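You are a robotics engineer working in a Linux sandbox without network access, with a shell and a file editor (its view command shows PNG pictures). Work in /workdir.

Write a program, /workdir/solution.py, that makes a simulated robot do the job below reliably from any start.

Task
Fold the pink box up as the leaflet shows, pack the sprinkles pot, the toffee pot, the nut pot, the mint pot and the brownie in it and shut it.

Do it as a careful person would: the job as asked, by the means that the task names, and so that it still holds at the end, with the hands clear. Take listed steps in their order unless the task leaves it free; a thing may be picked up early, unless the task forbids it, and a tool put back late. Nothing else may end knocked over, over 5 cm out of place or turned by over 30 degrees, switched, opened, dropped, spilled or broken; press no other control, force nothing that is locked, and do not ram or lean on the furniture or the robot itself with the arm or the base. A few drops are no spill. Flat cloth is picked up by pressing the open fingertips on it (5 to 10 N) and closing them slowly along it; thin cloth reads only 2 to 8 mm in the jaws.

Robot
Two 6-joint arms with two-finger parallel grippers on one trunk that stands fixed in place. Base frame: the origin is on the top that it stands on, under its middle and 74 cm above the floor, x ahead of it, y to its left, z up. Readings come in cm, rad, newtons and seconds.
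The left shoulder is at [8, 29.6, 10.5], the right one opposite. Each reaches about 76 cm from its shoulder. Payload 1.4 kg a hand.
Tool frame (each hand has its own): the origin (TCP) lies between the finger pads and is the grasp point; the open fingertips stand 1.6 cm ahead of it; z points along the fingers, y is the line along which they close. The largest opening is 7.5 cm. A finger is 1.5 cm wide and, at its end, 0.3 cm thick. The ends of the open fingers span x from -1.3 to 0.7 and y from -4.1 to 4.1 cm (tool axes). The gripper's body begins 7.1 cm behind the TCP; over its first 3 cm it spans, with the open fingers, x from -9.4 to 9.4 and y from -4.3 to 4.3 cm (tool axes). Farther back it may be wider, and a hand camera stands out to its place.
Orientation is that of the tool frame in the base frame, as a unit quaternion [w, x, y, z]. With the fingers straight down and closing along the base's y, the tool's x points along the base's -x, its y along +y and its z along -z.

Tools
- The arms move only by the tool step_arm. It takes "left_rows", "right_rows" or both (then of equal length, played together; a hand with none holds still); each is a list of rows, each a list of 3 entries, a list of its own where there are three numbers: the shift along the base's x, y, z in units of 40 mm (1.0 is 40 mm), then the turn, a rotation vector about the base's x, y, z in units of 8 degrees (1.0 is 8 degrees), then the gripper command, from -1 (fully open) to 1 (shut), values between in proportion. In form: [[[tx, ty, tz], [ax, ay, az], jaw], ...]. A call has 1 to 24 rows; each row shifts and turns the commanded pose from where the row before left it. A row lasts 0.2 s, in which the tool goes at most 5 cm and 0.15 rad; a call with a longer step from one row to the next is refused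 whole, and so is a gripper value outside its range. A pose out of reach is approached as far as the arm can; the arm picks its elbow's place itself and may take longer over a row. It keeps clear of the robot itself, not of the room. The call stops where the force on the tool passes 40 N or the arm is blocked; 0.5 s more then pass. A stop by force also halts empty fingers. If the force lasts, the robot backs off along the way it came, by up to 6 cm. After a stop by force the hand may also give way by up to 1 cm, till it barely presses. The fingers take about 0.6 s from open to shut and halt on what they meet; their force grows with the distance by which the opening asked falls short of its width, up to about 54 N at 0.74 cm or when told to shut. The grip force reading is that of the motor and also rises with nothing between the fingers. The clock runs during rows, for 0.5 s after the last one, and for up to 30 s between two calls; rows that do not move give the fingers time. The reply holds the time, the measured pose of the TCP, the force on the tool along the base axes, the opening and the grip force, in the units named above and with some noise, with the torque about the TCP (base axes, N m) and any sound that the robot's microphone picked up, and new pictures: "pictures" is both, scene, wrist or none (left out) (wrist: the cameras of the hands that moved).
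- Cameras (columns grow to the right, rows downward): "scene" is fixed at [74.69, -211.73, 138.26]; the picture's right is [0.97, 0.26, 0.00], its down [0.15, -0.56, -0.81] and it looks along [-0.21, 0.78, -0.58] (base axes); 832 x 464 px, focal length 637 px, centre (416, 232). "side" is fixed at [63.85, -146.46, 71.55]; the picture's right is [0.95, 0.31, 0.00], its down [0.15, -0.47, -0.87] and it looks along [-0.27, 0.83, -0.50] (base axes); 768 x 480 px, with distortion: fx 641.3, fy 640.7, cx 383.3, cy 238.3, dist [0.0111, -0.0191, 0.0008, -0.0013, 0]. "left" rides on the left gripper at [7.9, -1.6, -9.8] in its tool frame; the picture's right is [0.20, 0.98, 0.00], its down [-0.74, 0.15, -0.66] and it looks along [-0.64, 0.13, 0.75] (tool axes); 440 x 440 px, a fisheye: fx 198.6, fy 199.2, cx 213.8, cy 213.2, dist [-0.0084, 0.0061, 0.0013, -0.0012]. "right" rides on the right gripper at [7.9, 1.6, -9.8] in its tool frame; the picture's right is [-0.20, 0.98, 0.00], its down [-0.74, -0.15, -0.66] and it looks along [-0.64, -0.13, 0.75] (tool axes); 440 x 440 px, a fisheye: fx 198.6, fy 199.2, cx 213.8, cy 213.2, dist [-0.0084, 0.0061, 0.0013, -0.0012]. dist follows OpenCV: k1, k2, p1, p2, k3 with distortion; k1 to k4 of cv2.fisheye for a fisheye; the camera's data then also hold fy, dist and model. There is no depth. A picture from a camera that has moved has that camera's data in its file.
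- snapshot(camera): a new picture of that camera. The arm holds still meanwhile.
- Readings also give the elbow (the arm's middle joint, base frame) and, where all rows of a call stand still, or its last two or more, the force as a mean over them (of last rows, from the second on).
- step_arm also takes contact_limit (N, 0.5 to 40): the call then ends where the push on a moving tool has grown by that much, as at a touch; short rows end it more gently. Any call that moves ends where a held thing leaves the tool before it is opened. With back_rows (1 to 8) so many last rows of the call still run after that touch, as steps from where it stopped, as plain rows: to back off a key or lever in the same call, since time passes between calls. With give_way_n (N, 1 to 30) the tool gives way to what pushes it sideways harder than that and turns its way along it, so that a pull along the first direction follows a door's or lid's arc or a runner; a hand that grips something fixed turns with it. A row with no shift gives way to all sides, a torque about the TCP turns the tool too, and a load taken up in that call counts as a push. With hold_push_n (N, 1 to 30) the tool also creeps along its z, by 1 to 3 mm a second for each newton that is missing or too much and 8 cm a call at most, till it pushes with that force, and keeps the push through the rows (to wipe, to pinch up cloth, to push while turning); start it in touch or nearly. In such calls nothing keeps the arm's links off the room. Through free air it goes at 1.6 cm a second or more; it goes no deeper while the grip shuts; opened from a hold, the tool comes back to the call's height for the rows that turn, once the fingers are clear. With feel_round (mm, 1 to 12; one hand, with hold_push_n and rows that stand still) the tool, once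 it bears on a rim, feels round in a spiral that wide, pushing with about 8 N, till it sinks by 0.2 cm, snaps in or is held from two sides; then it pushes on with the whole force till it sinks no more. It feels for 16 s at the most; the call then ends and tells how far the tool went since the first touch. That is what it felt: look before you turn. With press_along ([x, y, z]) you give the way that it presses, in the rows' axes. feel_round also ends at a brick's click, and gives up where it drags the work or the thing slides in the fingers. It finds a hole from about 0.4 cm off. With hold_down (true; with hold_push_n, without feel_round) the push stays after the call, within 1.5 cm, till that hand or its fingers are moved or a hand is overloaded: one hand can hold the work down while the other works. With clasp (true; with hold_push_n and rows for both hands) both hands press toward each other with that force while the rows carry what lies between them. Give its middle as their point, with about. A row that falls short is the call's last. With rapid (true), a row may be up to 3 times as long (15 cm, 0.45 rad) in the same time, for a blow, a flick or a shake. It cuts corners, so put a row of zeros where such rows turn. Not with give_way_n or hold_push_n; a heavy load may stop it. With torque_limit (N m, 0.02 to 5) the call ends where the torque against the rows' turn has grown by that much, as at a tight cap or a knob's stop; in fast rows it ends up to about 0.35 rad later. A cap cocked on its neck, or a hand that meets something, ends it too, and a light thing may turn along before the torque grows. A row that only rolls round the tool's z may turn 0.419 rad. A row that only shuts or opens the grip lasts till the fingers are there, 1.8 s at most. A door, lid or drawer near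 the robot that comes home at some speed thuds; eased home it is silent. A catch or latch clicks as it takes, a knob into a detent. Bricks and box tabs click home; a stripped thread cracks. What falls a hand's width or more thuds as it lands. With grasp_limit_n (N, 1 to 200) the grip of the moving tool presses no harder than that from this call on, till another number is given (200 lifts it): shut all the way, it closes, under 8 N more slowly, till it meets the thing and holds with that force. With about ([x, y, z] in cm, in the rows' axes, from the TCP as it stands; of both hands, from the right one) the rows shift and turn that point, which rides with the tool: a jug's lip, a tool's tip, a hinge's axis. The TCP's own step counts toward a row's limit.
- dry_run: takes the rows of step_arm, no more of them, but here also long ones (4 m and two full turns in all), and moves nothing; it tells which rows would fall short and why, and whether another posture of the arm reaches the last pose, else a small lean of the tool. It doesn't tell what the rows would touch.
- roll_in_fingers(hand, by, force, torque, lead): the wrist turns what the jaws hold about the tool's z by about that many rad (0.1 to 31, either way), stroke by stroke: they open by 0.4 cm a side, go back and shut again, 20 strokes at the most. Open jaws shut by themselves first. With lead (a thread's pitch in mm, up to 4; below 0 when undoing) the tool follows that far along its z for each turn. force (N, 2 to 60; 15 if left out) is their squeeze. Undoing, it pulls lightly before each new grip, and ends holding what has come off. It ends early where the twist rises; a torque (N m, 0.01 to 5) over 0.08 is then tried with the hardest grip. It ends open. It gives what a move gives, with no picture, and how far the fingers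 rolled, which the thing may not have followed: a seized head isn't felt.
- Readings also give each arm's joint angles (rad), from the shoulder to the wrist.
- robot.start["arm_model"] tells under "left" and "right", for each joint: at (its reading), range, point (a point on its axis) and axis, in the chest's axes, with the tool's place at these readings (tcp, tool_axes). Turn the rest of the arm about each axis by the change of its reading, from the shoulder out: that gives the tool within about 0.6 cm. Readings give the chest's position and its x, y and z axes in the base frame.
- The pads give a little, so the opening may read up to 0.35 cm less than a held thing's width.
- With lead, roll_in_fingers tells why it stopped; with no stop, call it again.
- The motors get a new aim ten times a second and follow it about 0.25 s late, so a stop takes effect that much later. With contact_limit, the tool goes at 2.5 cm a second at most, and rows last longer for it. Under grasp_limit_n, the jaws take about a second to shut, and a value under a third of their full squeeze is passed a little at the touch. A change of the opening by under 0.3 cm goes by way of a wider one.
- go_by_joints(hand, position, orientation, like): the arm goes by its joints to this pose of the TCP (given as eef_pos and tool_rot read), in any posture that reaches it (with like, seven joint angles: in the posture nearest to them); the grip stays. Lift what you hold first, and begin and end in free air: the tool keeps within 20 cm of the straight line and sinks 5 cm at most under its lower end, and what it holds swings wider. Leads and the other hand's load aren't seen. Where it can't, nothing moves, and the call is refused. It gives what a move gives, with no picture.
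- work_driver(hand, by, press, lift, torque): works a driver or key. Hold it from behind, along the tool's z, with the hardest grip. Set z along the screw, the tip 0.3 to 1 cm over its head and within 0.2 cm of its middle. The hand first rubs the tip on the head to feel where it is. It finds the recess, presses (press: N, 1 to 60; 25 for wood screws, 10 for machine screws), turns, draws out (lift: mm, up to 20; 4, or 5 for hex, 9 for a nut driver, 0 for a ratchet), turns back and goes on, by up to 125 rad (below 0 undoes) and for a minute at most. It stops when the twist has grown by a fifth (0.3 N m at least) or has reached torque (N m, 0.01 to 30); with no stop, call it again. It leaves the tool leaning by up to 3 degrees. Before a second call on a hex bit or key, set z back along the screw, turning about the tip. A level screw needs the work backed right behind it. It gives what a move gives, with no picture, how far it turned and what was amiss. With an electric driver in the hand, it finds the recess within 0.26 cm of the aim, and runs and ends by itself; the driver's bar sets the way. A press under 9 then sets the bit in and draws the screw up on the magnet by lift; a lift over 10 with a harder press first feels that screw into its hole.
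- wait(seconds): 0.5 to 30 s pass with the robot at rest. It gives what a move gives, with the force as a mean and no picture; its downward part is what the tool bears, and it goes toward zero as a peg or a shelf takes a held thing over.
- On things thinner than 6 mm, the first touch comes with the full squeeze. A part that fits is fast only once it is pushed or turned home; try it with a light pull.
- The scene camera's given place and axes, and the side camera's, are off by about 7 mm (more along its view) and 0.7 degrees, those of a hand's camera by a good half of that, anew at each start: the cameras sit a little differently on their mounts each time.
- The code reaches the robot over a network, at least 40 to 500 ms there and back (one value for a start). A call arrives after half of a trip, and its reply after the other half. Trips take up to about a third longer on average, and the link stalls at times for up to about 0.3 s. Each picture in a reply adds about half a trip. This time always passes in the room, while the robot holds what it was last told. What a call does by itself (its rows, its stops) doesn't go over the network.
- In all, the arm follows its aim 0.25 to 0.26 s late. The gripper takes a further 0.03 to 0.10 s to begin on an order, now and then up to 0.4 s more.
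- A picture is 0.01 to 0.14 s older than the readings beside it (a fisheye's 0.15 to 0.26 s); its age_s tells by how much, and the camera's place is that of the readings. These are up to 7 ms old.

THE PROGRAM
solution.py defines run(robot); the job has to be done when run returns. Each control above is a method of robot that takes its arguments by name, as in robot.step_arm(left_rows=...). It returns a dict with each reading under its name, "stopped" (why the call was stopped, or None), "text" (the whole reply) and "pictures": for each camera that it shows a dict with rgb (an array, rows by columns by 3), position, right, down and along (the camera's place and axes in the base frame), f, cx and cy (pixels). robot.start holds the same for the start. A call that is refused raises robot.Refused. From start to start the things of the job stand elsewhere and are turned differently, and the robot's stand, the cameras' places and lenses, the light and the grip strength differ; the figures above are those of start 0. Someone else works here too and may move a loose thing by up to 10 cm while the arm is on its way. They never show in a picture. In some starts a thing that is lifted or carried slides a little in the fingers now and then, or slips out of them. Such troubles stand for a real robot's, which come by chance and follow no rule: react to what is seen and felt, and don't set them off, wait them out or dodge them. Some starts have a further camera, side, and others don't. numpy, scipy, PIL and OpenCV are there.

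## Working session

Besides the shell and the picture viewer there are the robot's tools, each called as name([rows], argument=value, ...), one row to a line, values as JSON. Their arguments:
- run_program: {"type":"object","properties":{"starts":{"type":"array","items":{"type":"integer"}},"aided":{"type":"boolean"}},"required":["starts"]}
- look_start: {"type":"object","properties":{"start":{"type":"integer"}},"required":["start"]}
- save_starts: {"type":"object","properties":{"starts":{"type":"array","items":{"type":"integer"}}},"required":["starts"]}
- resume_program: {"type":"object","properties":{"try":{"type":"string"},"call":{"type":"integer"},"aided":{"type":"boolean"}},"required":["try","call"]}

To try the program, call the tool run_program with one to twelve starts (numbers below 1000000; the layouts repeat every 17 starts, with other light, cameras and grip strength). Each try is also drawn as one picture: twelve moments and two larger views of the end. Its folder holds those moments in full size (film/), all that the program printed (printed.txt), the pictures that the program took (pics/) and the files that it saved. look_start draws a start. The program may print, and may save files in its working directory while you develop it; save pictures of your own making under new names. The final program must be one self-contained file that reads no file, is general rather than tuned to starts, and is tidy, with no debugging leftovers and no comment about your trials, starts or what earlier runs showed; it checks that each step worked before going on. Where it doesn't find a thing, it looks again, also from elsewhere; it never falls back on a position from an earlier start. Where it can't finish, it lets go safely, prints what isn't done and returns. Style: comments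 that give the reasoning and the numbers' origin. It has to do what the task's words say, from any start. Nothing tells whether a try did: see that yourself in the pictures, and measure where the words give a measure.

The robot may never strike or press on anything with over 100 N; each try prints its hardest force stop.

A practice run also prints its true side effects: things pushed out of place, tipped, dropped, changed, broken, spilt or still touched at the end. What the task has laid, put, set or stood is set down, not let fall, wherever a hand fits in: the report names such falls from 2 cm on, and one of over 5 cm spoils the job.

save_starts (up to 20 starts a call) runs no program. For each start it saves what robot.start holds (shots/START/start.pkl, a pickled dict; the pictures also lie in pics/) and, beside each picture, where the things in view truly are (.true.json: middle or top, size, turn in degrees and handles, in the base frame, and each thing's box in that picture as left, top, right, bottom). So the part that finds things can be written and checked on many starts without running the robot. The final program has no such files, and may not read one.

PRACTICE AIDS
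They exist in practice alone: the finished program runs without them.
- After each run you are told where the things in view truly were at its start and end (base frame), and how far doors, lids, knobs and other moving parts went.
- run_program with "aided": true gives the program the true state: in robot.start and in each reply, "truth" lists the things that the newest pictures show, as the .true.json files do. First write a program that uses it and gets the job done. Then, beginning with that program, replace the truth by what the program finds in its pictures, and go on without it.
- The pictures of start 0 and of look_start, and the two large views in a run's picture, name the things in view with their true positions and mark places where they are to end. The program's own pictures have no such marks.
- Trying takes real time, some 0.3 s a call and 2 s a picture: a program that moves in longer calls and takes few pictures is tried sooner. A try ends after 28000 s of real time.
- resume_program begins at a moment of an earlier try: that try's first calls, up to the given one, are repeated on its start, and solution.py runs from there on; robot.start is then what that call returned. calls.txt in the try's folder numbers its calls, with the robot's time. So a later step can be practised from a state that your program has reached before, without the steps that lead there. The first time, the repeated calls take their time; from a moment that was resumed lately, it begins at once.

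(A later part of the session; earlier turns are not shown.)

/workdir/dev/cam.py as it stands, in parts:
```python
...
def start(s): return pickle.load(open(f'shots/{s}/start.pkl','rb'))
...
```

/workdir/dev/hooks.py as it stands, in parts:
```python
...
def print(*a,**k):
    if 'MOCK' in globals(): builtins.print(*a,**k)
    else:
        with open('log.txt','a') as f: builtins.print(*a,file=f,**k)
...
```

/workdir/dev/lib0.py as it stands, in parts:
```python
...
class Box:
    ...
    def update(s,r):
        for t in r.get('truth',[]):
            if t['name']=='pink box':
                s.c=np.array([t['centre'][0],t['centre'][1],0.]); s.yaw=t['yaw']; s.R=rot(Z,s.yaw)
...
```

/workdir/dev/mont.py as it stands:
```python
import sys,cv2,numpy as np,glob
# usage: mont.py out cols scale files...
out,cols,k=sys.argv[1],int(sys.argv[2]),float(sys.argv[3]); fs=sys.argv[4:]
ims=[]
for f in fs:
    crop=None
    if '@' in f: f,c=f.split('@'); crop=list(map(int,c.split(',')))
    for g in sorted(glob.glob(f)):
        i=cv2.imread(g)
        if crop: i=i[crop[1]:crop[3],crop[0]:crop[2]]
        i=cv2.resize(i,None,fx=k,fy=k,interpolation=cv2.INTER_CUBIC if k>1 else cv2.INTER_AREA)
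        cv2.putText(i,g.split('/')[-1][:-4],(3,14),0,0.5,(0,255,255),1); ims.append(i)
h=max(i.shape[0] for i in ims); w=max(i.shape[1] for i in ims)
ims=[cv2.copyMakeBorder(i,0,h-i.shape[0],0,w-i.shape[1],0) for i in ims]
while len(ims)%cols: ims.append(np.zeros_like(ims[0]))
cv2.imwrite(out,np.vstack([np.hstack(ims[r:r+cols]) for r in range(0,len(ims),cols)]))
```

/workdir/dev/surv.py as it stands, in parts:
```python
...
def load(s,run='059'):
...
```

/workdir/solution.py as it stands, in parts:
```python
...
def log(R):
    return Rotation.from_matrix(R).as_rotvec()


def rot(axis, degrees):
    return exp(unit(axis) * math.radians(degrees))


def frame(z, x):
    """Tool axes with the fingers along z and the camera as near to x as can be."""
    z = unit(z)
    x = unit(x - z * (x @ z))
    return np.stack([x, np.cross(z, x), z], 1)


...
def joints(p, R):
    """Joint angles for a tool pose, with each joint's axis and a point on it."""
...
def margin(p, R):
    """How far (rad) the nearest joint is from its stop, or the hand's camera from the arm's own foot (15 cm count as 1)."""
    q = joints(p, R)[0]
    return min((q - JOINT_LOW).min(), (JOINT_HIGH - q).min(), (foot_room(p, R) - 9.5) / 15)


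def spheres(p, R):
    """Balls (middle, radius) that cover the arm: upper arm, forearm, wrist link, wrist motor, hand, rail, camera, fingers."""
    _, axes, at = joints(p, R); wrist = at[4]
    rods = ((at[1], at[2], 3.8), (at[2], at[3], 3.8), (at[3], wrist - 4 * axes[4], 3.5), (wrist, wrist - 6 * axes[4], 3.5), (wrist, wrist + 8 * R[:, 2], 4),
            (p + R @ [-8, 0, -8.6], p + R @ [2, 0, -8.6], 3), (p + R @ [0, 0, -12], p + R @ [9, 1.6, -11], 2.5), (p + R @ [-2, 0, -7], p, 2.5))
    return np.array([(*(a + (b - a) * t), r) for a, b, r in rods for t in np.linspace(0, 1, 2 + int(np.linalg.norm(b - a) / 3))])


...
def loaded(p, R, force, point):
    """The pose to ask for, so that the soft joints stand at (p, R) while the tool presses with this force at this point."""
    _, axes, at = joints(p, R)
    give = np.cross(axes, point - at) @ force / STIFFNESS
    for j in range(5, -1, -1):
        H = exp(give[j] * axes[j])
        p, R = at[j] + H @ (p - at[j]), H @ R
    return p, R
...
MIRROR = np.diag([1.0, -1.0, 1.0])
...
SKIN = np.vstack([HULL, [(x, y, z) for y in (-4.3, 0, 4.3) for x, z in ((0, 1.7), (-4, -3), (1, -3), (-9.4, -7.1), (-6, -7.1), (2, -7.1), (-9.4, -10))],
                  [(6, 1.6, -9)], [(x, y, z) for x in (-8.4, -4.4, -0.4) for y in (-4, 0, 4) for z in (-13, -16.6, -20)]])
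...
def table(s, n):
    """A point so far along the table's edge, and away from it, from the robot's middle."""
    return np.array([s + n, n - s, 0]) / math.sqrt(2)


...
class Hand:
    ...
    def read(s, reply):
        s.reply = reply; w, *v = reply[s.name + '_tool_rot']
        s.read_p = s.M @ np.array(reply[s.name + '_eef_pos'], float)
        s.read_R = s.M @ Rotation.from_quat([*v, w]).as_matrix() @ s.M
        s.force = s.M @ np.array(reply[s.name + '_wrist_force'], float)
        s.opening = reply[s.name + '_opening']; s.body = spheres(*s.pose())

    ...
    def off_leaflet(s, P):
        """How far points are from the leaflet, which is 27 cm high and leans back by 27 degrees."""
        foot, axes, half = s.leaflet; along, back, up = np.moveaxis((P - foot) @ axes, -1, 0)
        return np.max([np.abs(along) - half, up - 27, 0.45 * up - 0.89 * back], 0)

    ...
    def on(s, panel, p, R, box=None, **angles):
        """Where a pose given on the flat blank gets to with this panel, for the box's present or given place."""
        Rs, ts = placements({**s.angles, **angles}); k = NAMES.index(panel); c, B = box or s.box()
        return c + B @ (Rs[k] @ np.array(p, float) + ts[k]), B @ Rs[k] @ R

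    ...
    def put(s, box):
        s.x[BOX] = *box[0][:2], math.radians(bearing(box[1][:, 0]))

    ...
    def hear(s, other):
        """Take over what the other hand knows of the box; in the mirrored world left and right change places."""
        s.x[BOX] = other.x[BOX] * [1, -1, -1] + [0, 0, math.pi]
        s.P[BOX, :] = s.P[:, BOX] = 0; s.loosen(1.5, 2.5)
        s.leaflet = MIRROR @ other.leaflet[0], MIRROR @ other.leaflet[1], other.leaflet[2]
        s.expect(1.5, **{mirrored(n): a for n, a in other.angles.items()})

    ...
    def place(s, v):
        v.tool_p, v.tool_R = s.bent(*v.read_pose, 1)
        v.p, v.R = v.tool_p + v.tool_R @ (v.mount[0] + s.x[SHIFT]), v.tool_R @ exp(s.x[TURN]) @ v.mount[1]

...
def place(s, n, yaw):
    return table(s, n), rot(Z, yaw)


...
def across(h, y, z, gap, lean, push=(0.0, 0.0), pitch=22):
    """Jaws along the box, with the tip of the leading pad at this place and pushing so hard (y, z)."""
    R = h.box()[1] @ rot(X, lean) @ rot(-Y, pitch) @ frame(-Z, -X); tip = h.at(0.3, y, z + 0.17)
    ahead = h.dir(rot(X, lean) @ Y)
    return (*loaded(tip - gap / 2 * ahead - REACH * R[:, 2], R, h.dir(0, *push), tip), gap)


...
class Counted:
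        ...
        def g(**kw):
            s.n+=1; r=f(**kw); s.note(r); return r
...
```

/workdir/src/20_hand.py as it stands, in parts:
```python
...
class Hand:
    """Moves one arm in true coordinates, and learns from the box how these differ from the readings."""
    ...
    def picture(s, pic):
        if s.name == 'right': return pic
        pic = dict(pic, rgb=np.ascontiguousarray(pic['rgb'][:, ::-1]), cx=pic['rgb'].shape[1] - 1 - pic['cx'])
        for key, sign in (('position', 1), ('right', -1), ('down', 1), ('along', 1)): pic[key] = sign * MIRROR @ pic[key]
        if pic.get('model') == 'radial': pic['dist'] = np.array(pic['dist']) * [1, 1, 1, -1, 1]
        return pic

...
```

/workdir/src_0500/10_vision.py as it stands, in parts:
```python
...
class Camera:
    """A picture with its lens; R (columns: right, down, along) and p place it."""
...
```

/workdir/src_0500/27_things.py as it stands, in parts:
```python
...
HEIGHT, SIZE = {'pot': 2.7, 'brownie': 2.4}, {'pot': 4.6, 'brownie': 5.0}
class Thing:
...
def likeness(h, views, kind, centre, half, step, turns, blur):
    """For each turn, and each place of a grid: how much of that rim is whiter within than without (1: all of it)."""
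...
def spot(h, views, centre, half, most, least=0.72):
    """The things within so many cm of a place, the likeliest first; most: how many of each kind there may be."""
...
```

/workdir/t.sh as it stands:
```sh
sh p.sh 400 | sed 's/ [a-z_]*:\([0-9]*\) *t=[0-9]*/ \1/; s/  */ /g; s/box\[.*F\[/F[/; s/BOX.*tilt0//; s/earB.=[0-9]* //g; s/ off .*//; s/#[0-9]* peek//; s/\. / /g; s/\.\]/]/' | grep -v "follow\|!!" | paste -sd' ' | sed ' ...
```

```bash
cd /workdir; sed -n '/saved roll/,$p' runs/074_start36/log.txt | grep -vE 'tips|follow|plan' | sed -e 's/BOX\[[^]]*\] //; s/tilt0//; s/earB.=[0-9]* //g' | cut -c1-330 | tail -n 16; echo;  sed -n '/saved parked/,/saved sides/p' runs/074_start36/log.txt | grep -E 'pinch_ear|fit' | cut -c1-150 | head -42; ls runs/074_start36
```

```text
      bend 23
#400    peek 45  earFL=97 earFR=97 front=91 inner=9 sideR=92 top=10
   !! other arm 2.6 row 0 of 1 right step:1182
#401r step:1182       t=908 box[-0.29 -9.29 10.32] err[ 0.21 -0.96  0.14] r[-0.6 -0.3  1.2] F[ 0. -3.  3.] o=4.01/4.10 g=0.1  
      bend 37
#402    peek 45  earFL=97 earFR=97 front=91 inner=13 sideL=75 sideR=92 top=19
   !! other arm 1.5 row 0 of 1 right step:1182
#403r step:1182       t=910 box[-0.32 -9.04 10.2 ] err[0. 0. 0.] r[0. 0. 0.] F[-0. -4.  4.] o=4.03/4.10 g=0.1  ['right hand out of reach, approached as far as the arm can: row 1 (row 1: the arm would meet the other arm; short by 0.6 cm and 0.017 rad)']
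FAILED roll was stopped: out of reach
#404    peek 45  earFL=97 earFR=97 front=91 inner=13 sideL=75 sideR=92 top=24
#405r get_clear:1461  t=912 box[-0.25 -9.13 10.14] err[ 0.08 -0.11 -0.05] r[-0.6  0.   0.2] F[-0. -4.  3.] o=5.3/5.33 g=0.1  
#406r get_clear:1462  t=914 box[-1.46 -9.14 19.59] err[-0.07  0.34 -0.29] r[ 1.1  0.8 -0.8] F[ 1. -0. -2.] o=5.33/5.33 g=0.1  
#407l get_clear:1461  t=915 box[-8.3   3.62  3.38] err[-0.09  0.   -0.35] r[ 0.6  0.2 -0.3] F[-0. -1. -2.] o=1.58/1.55 g=0.3  
#408l get_clear:1462  t=917 box[-7.97  4.44 12.89] err[ 0.08 -0.1  -0.34] r[ 0.2 -0.1  0.7] F[ 2. -5.  2.] o=1.58/1.55 g=0.1  
#409l get_clear:1463  t=920 box[-16.34  29.44  17.99] err[-0.22  0.09  0.02] r[ 0.8  0.2 -0.8] F[ 1. -2.  1.] o=7.49/7.50 g=0.0  
ABORT GiveUp('the front wall cannot be rolled over') ['job:1708', 'whole_job:1585', 'front_wall:1549']

#166    fit r 247/284+220/240 181/215+200/220 A=1.8 box[ 29.9 -24.1] 55.3  | T: BOX[30.5,-24.3,0.2] 56 tilt0
plan pinch_ear:936 1 0.29
#167r pinch_ear:938   t=330 box[-11.03 -11.09   4.48] err[-0.22  0.49  0.19] r[ 0.5  0.6 -0.5] F[-1. -0.  2.] o=7.5/7.45 g=0.0  
#168r pinch_ear:938   t=332 box[-10.94 -11.34   2.99] err[-0.13  0.24  0.19] r[ 0.   0.4 -0.4] F[1. 0. 1.] o=7.5/7.45 g=0.1  
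#169r pinch_ear:938   t=333 box[-10.73 -11.64   2.64] err[-0.05  0.18  0.04] r[-0.1  0.4 -0.6] F[-1.  1. -0.] o=7.5/7.45 g=0.1  
#170r pinch_ear:938   t=334 box[-10.72 -11.88   2.76] err[ 0.04 -0.12  0.01] r[-0.5  0.2 -0.8] F[-1.  3. -1.] o=7.5/7.45 g=0.0  
#171r pinch_ear:938   t=336 box[-10.74 -11.66   2.72] err[ 0.11 -0.2  -0.06] r[-0.5  0.2 -0.8] F[ 1. -2. -0.] o=7.5/7.45 g=0.2  
#172r pinch_ear:939   t=337 box[-10.95 -11.37   1.66] err[-0.1   0.09  0.17] r[-0.   0.5 -0.6] F[1. 2. 2.] o=7.49/7.45 g=0.1  
#173r pinch_ear:940   t=339 box[-10.85 -11.47   1.6 ] err[-0.   -0.47  0.1 ] r[-1.1  0.2 -0.3] F[-0. -1.  3.] o=5.85/0.00 g=0.6  
#174r pinch_ear:942   t=341 box[-11.25  -8.61   3.43] err[-0.17 -1.33  1.69] r[-4.8  2.3 -0.2] F[ 1.  8. 22.] o=4.76/0.00 g=13.3  
#175r pinch_ear:943   t=343 box[-11.17  -8.65   4.29] err[ 0.08 -0.4   0.21] r[-1.6 -0.2 -0.2] F[-1.  0. -0.] o=7.45/7.50 g=0.0  
#176r pinch_ear:944   t=344 box[-10.66  -6.95   8.63] err[ 0.57 -0.39  0.01] r[-1.3 -1.5  0.6] F[-0. -0. -2.] o=7.46/7.50 g=0.0  
#178    fit r 174/178+116/131 A=1.9 box[ 28.4 -23.4] 54.4 earFL=17~1.1 | T: BOX[29.1,-23.6,0.2] 55 tilt0 earFL=14
#194    fit r 173/206+248/270 250/294+222/239 A=1.8 box[ 28.5 -39.4] 65.6 sideL=25~0.9 earFL=17~1.2 | T: BOX[29.3,-39.5,0.2] 66 tilt0 earFL=15 sideL=2
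plan pinch_ear:936 0 0.3
#196r pinch_ear:938   t=400 box[ 10.59 -11.23   4.68] err[-0.2   0.35  0.38] r[ 0.5  0.8 -0.6] F[-2.  1.  1.] o=7.44/7.45 g=0.0  
#197r pinch_ear:938   t=401 box[ 10.62 -11.44   3.14] err[-0.16  0.14  0.34] r[ 0.1  0.5 -0.5] F[ 0. -0.  1.] o=7.44/7.45 g=0.0  
#198r pinch_ear:938   t=402 box[ 10.85 -11.74   2.83] err[-0.1  -0.02  0.37] r[-0.4  0.4 -0.4] F[ 0. -1.  1.] o=7.44/7.45 g=0.0  
#199r pinch_ear:938   t=404 box[ 10.83 -11.79   2.64] err[-0.05 -0.23  0.22] r[-0.7  0.4 -0.4] F[-1.  2. -1.] o=7.44/7.45 g=0.1  
#200r pinch_ear:938   t=405 box[ 10.88 -11.57   2.68] err[ 0.03 -0.21  0.11] r[-0.4  0.2 -0.4] F[-0.  2.  0.] o=7.44/7.45 g=0.0  
#201r pinch_ear:939   t=407 box[ 10.7  -11.26   1.57] err[-0.14  0.1   0.3 ] r[ 0.1  0.3 -0.2] F[-0.  1.  0.] o=7.44/7.45 g=0.1  
#202r pinch_ear:940   t=408 box[ 10.76 -11.25   1.39] err[-0.08 -0.36  0.1 ] r[-1.   0.3  0. ] F[ 2. -1.  1.] o=6.01/0.00 g=0.2  
#203r pinch_ear:942   t=411 box[10.35 -8.3   2.87] err[0. 0. 0.] r[0. 0. 0.] F[-1.  2.  2.] o=4.36/0.00 g=0.1 stopped in row 7 (right hand): the force
FAILED pinch_ear was stopped: stopped in row 7 (right hand): the force on the tool passed its limit at 40 N (the readings are from after the stop); th
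#208    fit r 188/194+85/94 A=1.8 box[ 26.3 -38.8] 67.1 earFR=8~1.3 | T: BOX[27.1,-39.0,0.2] 67 tilt0 earFL=15 earFR=7 sideL=24
plan pinch_ear:936 0 0.3
#209r pinch_ear:938   t=427 box[ 10.53 -10.57   4.59] err[-0.25  1.01 -0.36] r[ 3.2 -0.4 -0.2] F[-0.  1.  0.] o=7.5/7.45 g=0.0  
#210r pinch_ear:938   t=428 box[ 10.78 -10.96   3.05] err[-0.01  0.62 -0.4 ] r[ 2.3 -0.6  0.1] F[-0.  0.  1.] o=7.5/7.45 g=0.2  
#211r pinch_ear:938   t=429 box[ 10.82 -11.59   3.11] err[ 0.03  0.61 -0.74] r[ 2.4 -0.8  0.4] F[ 0. -2. -0.] o=7.5/7.45 g=0.1  
#212r pinch_ear:938   t=430 box[ 10.84 -11.76   3.35] err[ 0.08  0.43 -0.84] r[ 2.2 -0.9  0.8] F[ 1. -0. -2.] o=7.5/7.45 g=0.1  
#213r pinch_ear:938   t=432 box[ 10.88 -11.74   3.55] err[ 0.17  0.27 -0.74] r[ 1.8 -1.1  1. ] F[ 0. -2. -0.] o=7.5/7.45 g=0.0  
#214r pinch_ear:939   t=434 box[ 10.8  -11.54   1.94] err[ 0.1   0.47 -0.39] r[ 2.2 -0.7  0.8] F[-1.  0.  1.] o=7.5/7.45 g=0.0  
#215r pinch_ear:940   t=435 box[ 10.75 -11.23   1.67] err[ 0.04  0.29 -0.68] r[ 2.2 -0.4  0.6] F[-1.  0. -2.] o=6.01/0.00 g=0.1  
#216r pinch_ear:942   t=437 box[10.44 -8.38  3.26] err[-0.1  -0.2   0.64] r[-0.   1.4  1. ] F[ 2.  8. 24.] o=4.3/0.00 g=10.8  
#217r pinch_ear:943   t=438 box[10.54 -8.34  3.84] err[ 0.1  -0.25 -0.12] r[-0.4 -0.1  0.4] F[-0. -1. -0.] o=7.49/7.50 g=0.2  
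#218r pinch_ear:944   t=440 box[10.75 -6.64  8.15] err[ 0.25  0.07 -0.6 ] r[ 0.7 -0.8  0.9] F[-1.  0. -1.] o=7.52/7.50 g=0.1  
#220    fit r 189/194+85/92 A=1.8 box[ 23.5 -38.3] 68.7 earFR=9~1.3 | T: BOX[24.3,-38.5,0.2] 69 tilt0 earFL=15 earFR=10 sideL=24
plan pinch_ear:936 0 0.3
#221r pinch_ear:938   t=451 box[ 10.85 -10.64   4.92] err[ 0.06  0.94 -0.19] r[ 3.1 -0.4 -0.2] F[-1.  1.  1.] o=7.52/7.45 g=0.0  
#222r pinch_ear:938   t=452 box[ 10.85 -10.85   3.29] err[ 0.07  0.73 -0.33] r[ 2.5 -0.6 -0.1] F[-0.  0.  1.] o=7.52/7.45 g=0.1  
#223r pinch_ear:938   t=454 box[ 10.77 -11.52   3.33] err[ 0.04  0.79 -0.61] r[ 2.6 -0.5  0.2] F[ 1. -3. -0.] o=7.52/7.45 g=0.1  
#224r pinch_ear:938   t=455 box[ 10.79 -11.75   3.59] err[ 0.05  0.62 -0.64] r[ 2.1 -0.6  0.4] F[ 1. -2. -0.] o=7.52/7.45 g=0.1  
calls.txt
film
film.png
fit004.jpg
fit006.jpg
fit008.jpg
fit010.jpg
fit012.jpg
fit014.jpg
fit016.jpg
fit166.jpg
fit178.jpg
fit194.jpg
fit208.jpg
fit220.jpg
fit232.jpg
fit247.jpg
fit262.jpg
fit277.jpg
fit288.jpg
fit297.jpg
fit309.jpg
fit319.jpg
fit328.jpg
fit337.jpg
fit353.jpg
fit364.jpg
fit373.jpg
fit379.jpg
log.txt
moves.pkl
pics
printed.txt
solution.py
state_ears.pkl
state_parked.pkl
state_roll.pkl
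state_sides.pkl
```

```bash
cd /workdir; ls runs/074_start41/pics | head -40 | tr '\n' ' '; python3 dev/mont.py m.png 2 1.0 'runs/074_start41/pics/03[0-2]*.png' 'start0/pics/000_side.png' 
```

```text
(no output)
```

View /workdir/m.png

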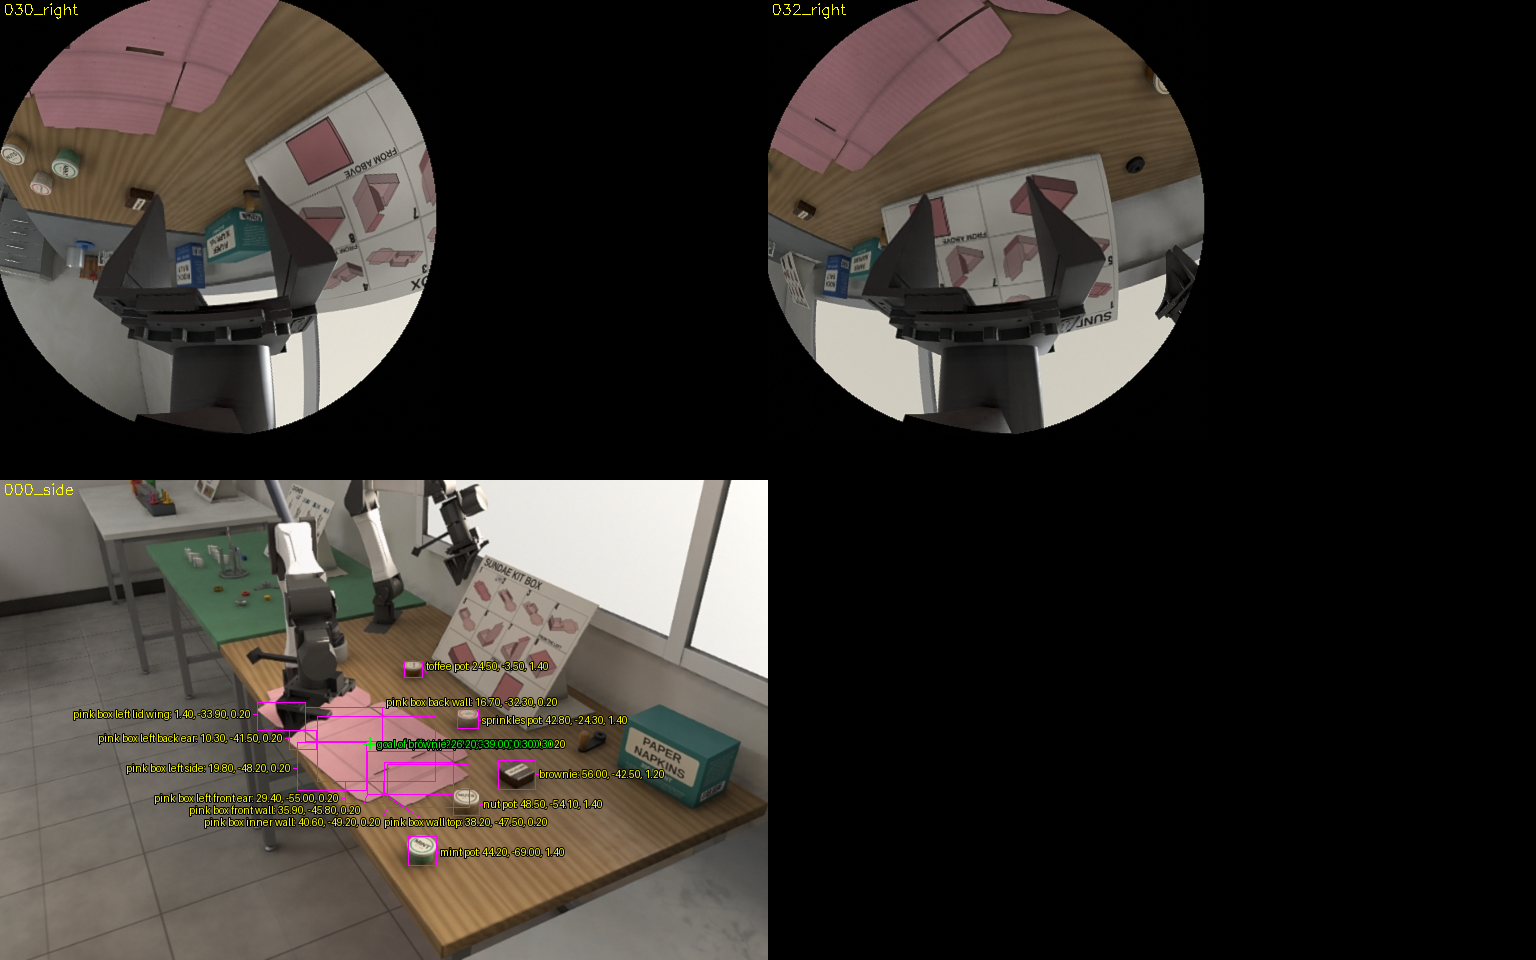

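```bash
cd /workdir; cat dev/cam.py | head -50; cat runs/074_start36/pics/030_right.json 2>/dev/null | head -c 900; ls runs/074_start36/pics | grep png | head -60 | tr '\n' ' '; head -30 runs/074_start36/calls.txt | cut -c1-120
```

```text
import numpy as np, json, glob, pickle, cv2
def project(cam, P):
    P=np.asarray(P,float)-np.asarray(cam['position'])
    x=P@np.asarray(cam['right']); y=P@np.asarray(cam['down']); z=P@np.asarray(cam['along'])
    fx=cam['f']; fy=cam.get('fy',fx); m=cam.get('model')
    if m=='fisheye':
        r=np.hypot(x,y)+1e-9; t=np.arctan2(r,z); k=cam['dist']
        td=t*(1+k[0]*t**2+k[1]*t**4+k[2]*t**6+k[3]*t**8); a=x/r*td; b=y/r*td
    else:
        z=np.maximum(z,1e-3); a=x/z; b=y/z
        if m=='radial':
            k1,k2,p1,p2,k3=cam['dist']; r2=np.minimum(a*a+b*b,1.5); s=1+k1*r2+k2*r2**2+k3*r2**3
            a,b=a*s+2*p1*a*b+p2*(r2+2*a*a), b*s+p1*(r2+2*b*b)+2*p2*a*b
    return np.stack([cam['cx']+fx*a,cam['cy']+fy*b],-1)
def truth(s):
    th={}
    for f in glob.glob(f'shots/{s}/pics/*.true.json'):
        for t in json.load(open(f))['things']: th[t['name']]=t
    return th
def start(s): return pickle.load(open(f'shots/{s}/start.pkl','rb'))
def topview(cam,x0=-30,x1=90,y0=-90,y1=90,k=4,z=0):
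    X,Y=np.meshgrid(np.arange(x1,x0,-1/k),np.arange(y1,y0,-1/k),indexing='ij')
    uv=project(cam,np.stack([X,Y,np.full_like(X,z)],-1)).astype(np.float32)
    return cv2.remap(cam['rgb'],uv[...,0],uv[...,1],cv2.INTER_LINEAR)
000_left.png 000_right.png 000_scene.png 000_side.png 002_right.png 005_right.png 008_right.png 010_right.png 013_right.png 015_right.png 018_right.png 021_right.png 024_right.png 026_right.png 029_right.png 031_right.png 034_right.png 037_right.png 053_right.png 070_right.png 072_right.png 078_side.png 083_right.png 086_right.png 088_right.png 091_right.png 093_right.png 097_right.png 102_side.png 107_right.png 110_right.png 112_right.png 115_right.png 117_right.png 121_right.png 135_right.png 138_right.png 152_right.png 167_right.png 181_right.png 196_right.png 199_right.png 213_right.png 227_right.png 230_right.png 241_side.png 246_right.png 259_right.png 272_right.png 285_right.png 288_right.png 301_right.png 304_right.png 317_right.png 321_right.png 329_right.png 332_right.png 338_left.png 340_left.png 342_left.png 1 4.8 s step_arm
2 5.9 s step_arm
3 8.3 s step_arm
4 9.4 s step_arm
5 13.1 s step_arm
6 14.2 s step_arm
7 17.0 s step_arm
8 18.1 s step_arm
9 22.7 s step_arm
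10 23.9 s step_arm
11 27.5 s step_arm
12 28.6 s step_arm
13 33.9 s step_arm
14 35.0 s step_arm
15 38.3 s step_arm
16 39.4 s step_arm
17 43.5 s step_arm
18 44.7 s step_arm
19 47.0 s step_arm
20 48.1 s step_arm
21 50.5 s step_arm
22 51.6 s step_arm
23 54.5 s step_arm
24 55.6 s step_arm
25 58.9 s step_arm
26 60.0 s step_arm
27 69.0 s step_arm
28 70.1 s step_arm
29 72.9 s step_arm
30 74.0 s step_arm
```

```bash
cd /workdir; cat > dev/off.py <<'P'
import sys,glob,json,pickle,cv2; sys.path.insert(0,'dev'); sys.path.insert(0,'.')
import numpy as np, cam, solution as S
S.MOCK=1
class R0:
    Refused=Exception
    def __init__(s): s.start=cam.start(9)
def hand(run,tag,k=0):
    n,d,more=pickle.load(open(f'runs/{run}/state_{tag}.pkl','rb')); e=d[k]
    h=S.Hand(R0(),e['name']); h.reply=h.robot.start; v=h.view(False); h.mount=v.mount; h.__dict__.update(e); h.robot.n=0
    return h,[S.Thing(*t) for t in more['things']]
def view(h,path,opening=7.5):
    pic=json.load(open(path[:-4]+'.json')); pic['rgb']=cv2.imread(path)[...,::-1].copy()
    for k in('position','right','down','along'): pic[k]=np.array(pic[k])
    told=S.Camera(h.picture(pic)); R=told.R@h.mount[1].T; h.read_R=R; h.read_p=told.p-R@h.mount[0]; h.opening=opening
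    h.reply={'pictures':{h.name:pic}}; return h.view(False)
P
cat > /tmp/t1.py <<'P'
import sys; sys.path.insert(0,'dev')
from off import *
for run in ('074_start36','074_start43'):
  h,things=hand(run,'parked'); print(run,np.degrees(h.x[:9]).round(2))
  for path in sorted(glob.glob(f'runs/{run}/pics/*_right.png'))[14:]:
    v=view(h,path)
    if v.tool_p[2]>7.5: continue
    c=v.tool_p+v.tool_R[:,2]*0.5
    f=S.spot(h,[v],c,3,S.KIT)
    if not f: continue
    t=f[0]; out=[]; p0=v.p.copy()
    for dz in np.arange(-1,1.6,0.25):
        v.p=p0+dz*S.Z; d=t.p+S.HEIGHT[t.kind]*S.Z-p0; q=p0+d*(1+dz/-d[2]); 
        out.append(S.likeness(h,[v],t.kind,q,0.5,0.07,np.array([t.turn]),0.12)[0].max())
    print(path[-13:-10],t,'rad',round(np.linalg.norm((t.p-S.SHOULDER)[:2])),'cam',d.round(1),'best',-1+0.25*np.argmax(out),np.round(out,2))
    if int(path[-13:-10])>190: break
P
python3 /tmp/t1.py
```

```text
074_start36 [ 0.03 -0.59 -0.26  1.06  0.68  4.49  0.09  0.22  0.51]
037 pot(61.1,-13.4,-12|0.95) rad 36 cam [ 7.9 -9.6 -8.2] best -0.25 [0.6  0.69 0.77 0.86 0.85 0.77 0.61 0.56 0.47 0.45 0.42]
053 pot(70.5,-2.9,-12|0.95) rad 47 cam [12.1 -4.  -6.9] best 0.25 [0.58 0.7  0.78 0.79 0.84 0.85 0.79 0.61 0.45 0.44 0.42]
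070 brownie(70.5,3.3,122|0.91) rad 49 cam [13.3  2.8 -4.7] best 0.0 [0.4  0.46 0.57 0.7  0.84 0.83 0.78 0.68 0.66 0.6  0.54]
072 brownie(70.6,3.0,122|0.92) rad 49 cam [12.4  4.8 -5. ] best 0.0 [0.4  0.48 0.58 0.75 0.87 0.86 0.85 0.78 0.68 0.66 0.6 ]
097 brownie(70.3,3.4,121|0.94) rad 49 cam [11.9  4.1 -5.1] best 0.5 [0.35 0.39 0.55 0.71 0.83 0.86 0.87 0.84 0.7  0.68 0.66]
121 brownie(70.1,3.5,120|0.93) rad 49 cam [12.   3.9 -5.1] best 0.25 [0.36 0.39 0.52 0.68 0.8  0.85 0.85 0.81 0.7  0.67 0.63]
135 pot(71.0,11.8,-12|0.95) rad 54 cam [11.4 -5.8 -9. ] best 0.25 [0.74 0.77 0.83 0.86 0.86 0.86 0.86 0.81 0.68 0.56 0.56]
138 pot(70.9,11.6,-12|0.96) rad 54 cam [11.1 -5.1 -7.8] best 0.25 [0.6  0.7  0.7  0.74 0.85 0.89 0.88 0.84 0.71 0.51 0.47]
152 pot(77.1,6.7,-12|0.95) rad 57 cam [12.7 -1.1 -5.9] best 0.5 [0.47 0.53 0.61 0.65 0.74 0.8  0.85 0.85 0.8  0.67 0.52]
167 pot(71.4,11.6,-12|0.95) rad 54 cam [12.  -4.3 -7.8] best 0.25 [0.62 0.64 0.73 0.77 0.86 0.88 0.88 0.83 0.66 0.49 0.47]
181 pot(83.1,3.2,-12|0.95) rad 61 cam [10.9 -7.7 -6. ] best 0.5 [0.51 0.5  0.55 0.6  0.67 0.72 0.81 0.8  0.73 0.62 0.52]
074_start43 [ 0.08 -1.09 -0.79 -1.32  0.82 -1.71  0.08  0.23  0.61]
036 pot(14.4,15.1,-12|0.96) rad 34 cam [  7.6   7.2 -10.9] best -0.5 [0.8  0.92 0.94 0.92 0.89 0.8  0.56 0.57 0.53 0.5  0.46]
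053 pot(66.8,-15.5,-12|0.89) rad 41 cam [  8.2 -10.6  -4.4] best -0.25 [0.49 0.52 0.62 0.75 0.59 0.45 0.38 0.32 0.27 0.16 0.2 ]
069 pot(71.6,6.6,-12|0.96) rad 52 cam [10.6 -5.6 -7.5] best 0.0 [0.55 0.68 0.74 0.85 0.9  0.87 0.76 0.56 0.49 0.46 0.44]
085 pot(78.4,-17.7,-12|0.95) rad 53 cam [  7.4 -10.4  -6.4] best -0.5 [0.66 0.69 0.84 0.83 0.7  0.48 0.45 0.41 0.35 0.31 0.26]
```

```bash
cd /workdir; grep -E '^#(399|400|401)' runs/074_start43/log.txt | cut -c100-420; grep -h -E "leant|out of reach" runs/074_start*/log.txt | cut -c1-30,110-330 | sort | uniq | head; cat > /tmp/t2.py <<'P'
import sys; sys.path.insert(0,'dev')
from off import *
from solution import *
h,_=hand('074_start43','roll'); g,_=hand('074_start43','roll',1); h.other=g; g.other=h
h.x[:9]=0; g.x[:9]=0
names=['upper','fore','link','motor','hand','rail','cam','fing']
def lab(p,R):
    _, axes, at = joints(p, R); wrist = at[4]
    rods = ((at[1], at[2]), (at[2], at[3]), (at[3], wrist - 4 * axes[4]), (wrist, wrist - 6 * axes[4]), (wrist, wrist + 8 * R[:, 2]),(p + R @ [-8, 0, -8.6], p + R @ [2, 0, -8.6]), (p + R @ [0, 0, -12], p + R @ [9, 1.6, -11]), (p + R @ [-2, 0, -7], p))
    return [n for n,(a,b) in zip(names,rods) for t in range(2+int(np.linalg.norm(b-a)/3))]
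for st in [(33,0,43),(34,-1,43),(35,-1,40)]:
  h.put(place(*st)); g.hear(h); g.leaflet=h.leaflet=(table(100,100),np.eye(3),1)
  for y in (3.5,4.5):
   for pitch in (20,30,40):
    for cam in (Y,-Y):
     R=frame(rot(Z,-pitch)@X,cam); q,Q=g.on('sideL',(-(13.8+1.7-2.8),y,.15),R,sideL=92); q,Q=loaded(q,Q,-24*Z,g.at(-8.65,y,0)); g.body=spheres(q,Q); m=margin(q,Q)
     if m<0: continue
     out=[]
     for hp in (22,30):
      w=(9,)
      for yy,z,lean in ((-7,8.5,12),(-5,6,3),(-6.7,1.5,0),(-6.7,1.5,-12),(-8.5,5.4,0)):
        p,P,_=across(h,yy,z,4.5 if yy!=-8.5 else 0,lean,pitch=hp); a=spheres(p,P); b=g.body
        D=np.linalg.norm(a[:, None, :3] - b[:, :3] @ MIRROR, axis=2) - a[:, 3:] - b[:, 3]; i,j=np.unravel_index(D.argmin(),D.shape)
        out.append(f'{D.min():.1f}{lab(p,P)[i]}-{lab(q,Q)[j]}|{margin(p,P):.2f}')
     print(st,y,pitch,cam[1],round(m,2),*out)
P
python3 /tmp/t2.py
```

```text
1.35 g=0.2  ['right hand out of reach, approached as far as the arm can: row 2 (row 2: the arm would meet the other arm; short by 1.5 cm and 0.0 rad)', 'the left forearm leant on something, up to 6 N']
3.  1.] o=3.83/3.86 g=0.1  ['the left forearm leant on something, up to 5 N']
3. -1.] o=3.83/3.86 g=0.1  ['the left forearm leant on something, up to 5 N']
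#116r move_thing:1310 t=264 bo"right hand out of reach, approached as far as the arm can: row 1 (row 1: the arm would meet the robot's body; short by 0.7 cm and 0.0 rad)"]
#133r move_thing:1310 t=303 boright hand out of reach, approached as far as the arm can: row 1 (row 1: the arm would meet the robot's body; short by 1.2 cm and 0.0 rad)"]
#151r move_thing:1310 t=344 bo"right hand out of reach, approached as far as the arm can: row 2 (row 2: the arm would meet the robot's body; short by 0.8 cm and 0.0 rad)"]
#168r fold_side:1009  t=316 bo4.0/4.00 g=0.0  ['the right forearm leant on something, up to 5 N']
#168r move_thing:1310 t=382 bo  ["right hand out of reach, approached as far as the arm can: row 1 (row 1: the arm would meet the robot's body; short by 1.1 cm and 0.0 rad)"]
#185r move_thing:1310 t=422 bo  ["right hand out of reach, approached as far as the arm can: row 1 (row 1: the arm would meet the robot's body; short by 1.0 cm and 0.0 rad)"]
#31r move_thing:1310 t=76 box[["right hand out of reach, approached as far as the arm can: row 1 (row 1: the arm would meet the robot's body; short by 0.8 cm and 0.0 rad)"]
#380r square_side:1132 t=870 b40.7  ["right hand out of reach, approached as far as the arm can: row 11 (row 11: the arm would meet the robot's body; short by 1.3 cm and 0.0 rad)"]
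#399r get_clear:1462  t=710 bo  ['right hand out of reach, approached as far as the arm can: row 2 (row 2: the arm would meet the other arm; short by 1.5 cm and 0.0 rad)', 'the left forearm leant on something, up to 6 N']
#400l get_clear:1461  t=711 bo3.83/3.86 g=0.1  ['the left forearm leant on something, up to 5 N']
(33, 0, 43) 3.5 20 1.0 0.5 5.0hand-motor|0.40 1.5rail-motor|0.32 4.0rail-rail|0.40 1.9rail-rail|0.30 2.2rail-motor|0.37 5.7rail-motor|0.46 2.1rail-motor|0.29 4.5rail-motor|0.37 2.4rail-motor|0.30 2.7rail-motor|0.35
(33, 0, 43) 3.5 30 1.0 0.78 8.3hand-motor|0.40 5.0rail-motor|0.32 6.4rail-rail|0.40 4.1rail-rail|0.30 5.6rail-motor|0.37 9.0hand-motor|0.46 5.4rail-motor|0.29 7.2rail-rail|0.37 5.0rail-rail|0.30 6.0rail-motor|0.35
(33, 0, 43) 3.5 40 1.0 1.04 11.4fing-rail|0.40 8.3hand-motor|0.32 8.7rail-rail|0.40 6.3rail-rail|0.30 9.0rail-motor|0.37 11.6fing-rail|0.46 8.7rail-motor|0.29 9.5rail-rail|0.37 7.1rail-rail|0.30 9.3rail-motor|0.35
(33, 0, 43) 4.5 20 1.0 0.54 5.9hand-motor|0.40 2.5rail-motor|0.32 4.9rail-rail|0.40 2.5hand-motor|0.30 3.2rail-motor|0.37 6.6hand-motor|0.46 3.0rail-motor|0.29 5.4rail-motor|0.37 3.2rail-motor|0.30 3.6rail-motor|0.35
(33, 0, 43) 4.5 30 1.0 0.8 9.3hand-motor|0.40 6.0rail-motor|0.32 7.3rail-rail|0.40 4.9rail-rail|0.30 6.6rail-motor|0.37 9.9hand-motor|0.46 6.4rail-motor|0.29 8.1rail-rail|0.37 5.8rail-rail|0.30 7.0rail-motor|0.35
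(33, 0, 43) 4.5 40 1.0 1.05 12.3fing-rail|0.40 9.3hand-motor|0.32 9.7rail-rail|0.40 7.2rail-rail|0.30 10.0hand-motor|0.37 12.4fing-rail|0.46 9.7rail-motor|0.29 10.3rail-rail|0.37 8.0rail-rail|0.30 10.3rail-motor|0.35
(34, -1, 43) 3.5 20 1.0 0.45 5.0hand-motor|0.37 1.5rail-motor|0.36 4.0rail-rail|0.44 1.8hand-motor|0.34 2.1rail-motor|0.41 5.7rail-motor|0.43 2.1rail-motor|0.33 4.4rail-motor|0.42 2.3rail-motor|0.34 2.6rail-motor|0.39
(34, -1, 43) 3.5 30 1.0 0.74 8.3hand-motor|0.37 4.9rail-motor|0.36 6.4rail-rail|0.44 4.1rail-rail|0.34 5.6rail-motor|0.41 8.9hand-motor|0.43 5.4rail-motor|0.33 7.2rail-rail|0.42 5.0rail-rail|0.34 6.0rail-motor|0.39
(34, -1, 43) 3.5 40 1.0 1.01 11.4fing-rail|0.37 8.3hand-motor|0.36 8.7rail-rail|0.44 6.3rail-rail|0.34 8.9rail-motor|0.41 11.5fing-rail|0.43 8.7rail-motor|0.33 9.5rail-rail|0.42 7.1rail-rail|0.34 9.3rail-motor|0.39
(34, -1, 43) 4.5 20 1.0 0.49 5.9hand-motor|0.37 2.5rail-motor|0.36 4.9hand-motor|0.44 2.4hand-motor|0.34 3.1rail-motor|0.41 6.6hand-motor|0.43 3.0rail-motor|0.33 5.3rail-motor|0.42 3.1rail-motor|0.34 3.6rail-motor|0.39
(34, -1, 43) 4.5 30 1.0 0.77 9.3hand-motor|0.37 5.9rail-motor|0.36 7.3rail-rail|0.44 4.9rail-rail|0.34 6.6rail-motor|0.41 9.8hand-motor|0.43 6.4rail-motor|0.33 8.1rail-rail|0.42 5.8rail-rail|0.34 7.0rail-motor|0.39
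(34, -1, 43) 4.5 40 1.0 1.03 12.3fing-rail|0.37 9.2hand-motor|0.36 9.7rail-rail|0.44 7.2rail-rail|0.34 9.9hand-motor|0.41 12.4fing-rail|0.43 9.7rail-motor|0.33 10.3rail-rail|0.42 8.0rail-rail|0.34 10.3rail-motor|0.39
(35, -1, 40) 3.5 20 1.0 0.34 5.0hand-motor|0.38 1.4rail-motor|0.38 4.0rail-rail|0.46 1.9rail-rail|0.36 2.1rail-motor|0.43 5.7rail-motor|0.44 2.1rail-motor|0.35 4.4rail-motor|0.44 2.3rail-motor|0.36 2.7rail-motor|0.41
(35, -1, 40) 3.5 30 1.0 0.72 8.3hand-motor|0.38 4.9rail-motor|0.38 6.4rail-rail|0.46 4.1rail-rail|0.36 5.5rail-motor|0.43 9.0hand-motor|0.44 5.4rail-motor|0.35 7.2rail-rail|0.44 5.0rail-motor|0.36 6.0rail-motor|0.41
(35, -1, 40) 3.5 40 1.0 1.0 11.4fing-rail|0.38 8.3rail-motor|0.38 8.8rail-rail|0.46 6.4rail-rail|0.36 8.9rail-motor|0.43 11.5fing-rail|0.44 8.7rail-motor|0.35 9.5rail-rail|0.44 7.2rail-rail|0.36 9.3rail-motor|0.41
(35, -1, 40) 4.5 20 1.0 0.44 5.9hand-motor|0.38 2.4rail-motor|0.38 4.9rail-rail|0.46 2.6hand-motor|0.36 3.1rail-motor|0.43 6.6rail-motor|0.44 3.0rail-motor|0.35 5.2rail-motor|0.44 3.1rail-motor|0.36 3.6rail-motor|0.41
(35, -1, 40) 4.5 30 1.0 0.75 9.3hand-motor|0.38 5.9rail-motor|0.38 7.3rail-rail|0.46 5.0rail-rail|0.36 6.5rail-motor|0.43 9.9hand-motor|0.44 6.4rail-motor|0.35 8.1rail-rail|0.44 5.8rail-rail|0.36 7.0rail-motor|0.41
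(35, -1, 40) 4.5 40 1.0 1.02 12.3fing-rail|0.38 9.3hand-motor|0.38 9.7rail-rail|0.46 7.3rail-rail|0.36 9.9rail-motor|0.43 12.4fing-rail|0.44 9.7rail-motor|0.35 10.4rail-rail|0.44 8.0rail-rail|0.36 10.3rail-motor|0.41
```

```bash
cd /workdir; grep -B6 -A3 -E '^#168r' runs/074_start43/log.txt | cut -c1-250; grep -B5 -A5 -E '^#380r' runs/074_start36/log.txt | cut -c1-200; grep -h '!!' runs/074_start{36,43}/log.txt | grep -v 'other arm' | cut -c1-200
```

```text
#161r fold_side:1013  t=296 box[-9.1  -2.69  4.77] err[-0.17  0.15  0.08] r[ 0.1  0.4 -0.2] F[-0.  0.  2.] o=3.03/3.00 g=0.2  
#162r fold_side:1014  t=297 box[-9.28 -2.06  9.52] err[-0.11 -0.64 -0.09] r[-1.1  0.5 -0.6] F[-0.  0. -1.] o=3.03/3.00 g=0.0  
#163r work:1480       t=301 box[ 0.13 -2.02 11.03] err[ 0.13 -0.    0.03] r[-0.4 -0.9 -0.5] F[-1.  2. -1.] o=7.51/7.50 g=0.0  
#166r work:1480       t=310 box[ 0.09 -2.05 11.07] err[ 0.1  -0.03  0.07] r[-0.3 -0.2  0.9] F[ 0.  3. -1.] o=7.51/7.50 g=0.0  
#167    fit r 177/198+209/263 220/251+237/268 A=1.8 box[ 28.  -39.6] 64.4 sideL=78~0.5 earFL=1~0.7 earBL=-4~1.1 | T: BOX[27.5,-39.5,0.2] 65 tilt0 earFR=18 sideL=75 sideR=26
plan fold_side:1004 0 0.13
#168r fold_side:1009  t=316 box[14.55 -2.06  6.04] err[-0.01 -0.22  0.24] r[-1.3 -0.5 -0. ] F[-3.  1.  0.] o=4.0/4.00 g=0.0  ['the right forearm leant on something, up to 5 N']
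#169r fold_side:1009  t=317 box[13.67 -1.99  5.32] err[-0.21  0.11  0.21] r[0.2 0.3 0.1] F[ 2. -1. -0.] o=4.0/4.00 g=0.1  
#170r fold_side:1009  t=318 box[13.82 -2.13  5.14] err[-0.27  0.08  0.24] r[0.2 0.4 0.4] F[-3.  1.  1.] o=4.0/4.00 g=0.1  
#171r fold_side:1010  t=319 box[12.04 -2.74  2.87] err[0.   0.25 0.02] r[ 0.6  0.1 -0.4] F[ 3. -1. -0.] o=4.0/4.00 g=0.1  
#375l __init__:1145   t=858 box[-10.3    3.81   4.02] err[-0.29  0.33  0.04] r[0.6 0.3 0.5] F[-1.  4. -0.] o=3.98/4.00 g=0.1  
#376l __init__:1146   t=859 box[-9.83  3.48  4.17] err[-0.12  0.34  0.23] r[ 0.4 -0.3  0.7] F[-2. -4.  7.] o=0.2/0.00 g=52.3  
#377l stand:1150      t=862 box[-10.08   3.71   3.35] err[ 1.74 -1.73  2.65] r[-4.5 -6.4 -0.8] F[-3.  4. 25.] o=0.2/0.00 g=52.4  
#378r roll:1537       t=865 box[ -2.15 -12.51  12.6 ] err[-0.15  0.48 -0.39] r[-1.4 -1.9  1.2] F[ 0.  2. -0.] o=7.49/7.50 g=0.1  
#379    fit r 113/128+64/124 A=1.5 box[ 23.6 -25. ] 45.3 sideR=73~1.2 | T: BOX[24.4,-25.1,0.2] 46 tilt0 earBR=91 earFL=97 earFR=97 front=18 sideL=59 sideR=70
#380r square_side:1132 t=870 box[-13.06  -4.64   8.49] err[0. 0. 0.] r[0. 0. 0.] F[-0. -0.  2.] o=0.0/0.00 g=40.7  ["right hand out of reach, approached as far as the arm can: row 11 (row 11: the arm 
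#381r square_side:1132 t=872 box[-12.62  -5.38   7.82] err[0.18 0.08 0.1 ] r[ 0.4 -0.7  0.3] F[-1. -0.  1.] o=0.0/0.00 g=40.0  
#382r square_side:1133 t=875 box[-9.32 -5.6   4.82] err[-0.75 -0.08 -0.47] r[ 0.   2.7 -0.9] F[-5.  2. -1.] o=0.0/0.00 g=39.8  
#383r square_side:1134 t=879 box[-11.53  -6.04   5.13] err[-0.01 -0.56  0.12] r[-1.  -0.  -0.4] F[ 0. -1.  1.] o=0.0/0.00 g=40.6  
#384    peek BOX[24.4,-25.2,0.2] 46 tilt0 earBL=96 earBR=91 earFL=97 earFR=97 front=18 sideL=75 sideR=70
#385r square_side:1135 t=881 box[-11.47  -7.08  10.37] err[ 0.05 -1.04  0.24] r[-2.2 -0.   0.2] F[-1.  2. -2.] o=0.0/0.00 g=40.1  
   !! thing 0.9 right fold_ear:1099
   !! margin -0.05 row 18 of 35 fold_ear:1098 [-0.55 -0.99  2.35  0.85  1.69 -0.52] [ 0.06  0.01 -0.02 -0.04 -0.05 -0.05 -0.03 -0.  ] [ 20.25 -43.75  18.61]
   !! margin -0.05 row 18 of 19 carry:1034 [0.   0.85 0.84 1.58 2.03 0.95] [ 0.15  0.15  0.15  0.06 -0.05] [ 47.16 -33.99   7.35]
   !! margin 0.0 row 1 of 2 carry:1040 [0.48 0.45 1.46 1.53 1.96 1.33] [0.11 0.  ] [ 33.89 -17.94   8.58]
```

```bash
cd /workdir; grep -l leant runs/*/log.txt runs/*/printed.txt 2>/dev/null | tr '\n' ' '; grep -h leant runs/0[3-6]*/log.txt runs/07[0-3]*/log.txt | cut -c1-32,105-200 | head -20; cat > /tmp/t3.py <<'P'
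import sys; sys.path.insert(0,'dev')
from off import *
from solution import *
h,_=hand('074_start43','sides'); L=pickle.load(open('runs/074_start43/moves.pkl','rb'))
idx=[i for i,l in enumerate(open('runs/074_start43/log.txt').read().split('\n')) if 0]
lines=[l for l in open('runs/074_start43/log.txt') if l.startswith('#') and l.split()[0][-1] in 'lr']
for l,m in zip(lines,L):
    if l.startswith(('#166r','#168r','#169r','#171r')):
        p,R=m[1],m[2]; sp=spheres(p,R); d=h.off_leaflet(sp[:,:3])-sp[:,3]; i=d.argmin(); print(l[:20],joints(p,R)[0],d.min().round(1),i,len(sp),sp[i],h.off_leaflet(p+SKIN@R.T).min(), sp[i,:3]@table(1,0),sp[i,:3]@table(0,1))
print(h.leaflet)
P
python3 /tmp/t3.py; ls runs/074_start43/film
```

```text
runs/061_start3/log.txt runs/062_start26/log.txt runs/074_start43/log.txt runs/013_start9/printed.txt runs/043_start3/printed.txt runs/052_start3/printed.txt #210r fold_ear:1005   t=441 box[=32.9 stopped in row 5 (left hand): the force on the tool passed its limit at 47 N (the readings
#178r fold_side:936   t=392 box[o=3.98/4.00 g=0.3  ['the right forearm leant on something, up to 4 N']
#166r work:1480      [-0.54  0.03  1.86  1.28  1.55  1.09] 22.1 40 45 [ 32.07 -30.8   22.27   2.5 ] 21.751569993541352 44.45149910037073 0.8983338204510183
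#168r fold_side:1009 [0.37 0.59 1.53 1.48 2.28 0.91] -0.9 27 46 [ 45.95 -14.55  15.57   3.5 ] 2.3797500412058747 42.77384086656783 22.203447323225664
#169r fold_side:1009 [0.35 0.59 1.57 1.45 2.28 0.88] -0.7 26 45 [ 45.83 -15.37  14.64   3.5 ] 2.485409958943931 43.275456157105204 21.540046563254585
#171r fold_side:1010 [0.3  0.59 1.66 1.32 2.29 0.83] -0.2 27 46 [ 46.08 -17.56  12.48   3.5 ] 2.8200048568874028 45.00485039180303 20.165415340542527
(array([ 42.36, -18.03,   0.  ]), array([[ 0.8,  0.6,  0. ],
       [-0.6,  0.8,  0. ],
       [ 0. ,  0. ,  1. ]]), 21.3)
00_0s.png
01_28s.png
02_69s.png
03_94s.png
04_119s.png
05_171s.png
06_224s.png
07_317s.png
08_394s.png
09_489s.png
10_677s.png
11_716s.png
```

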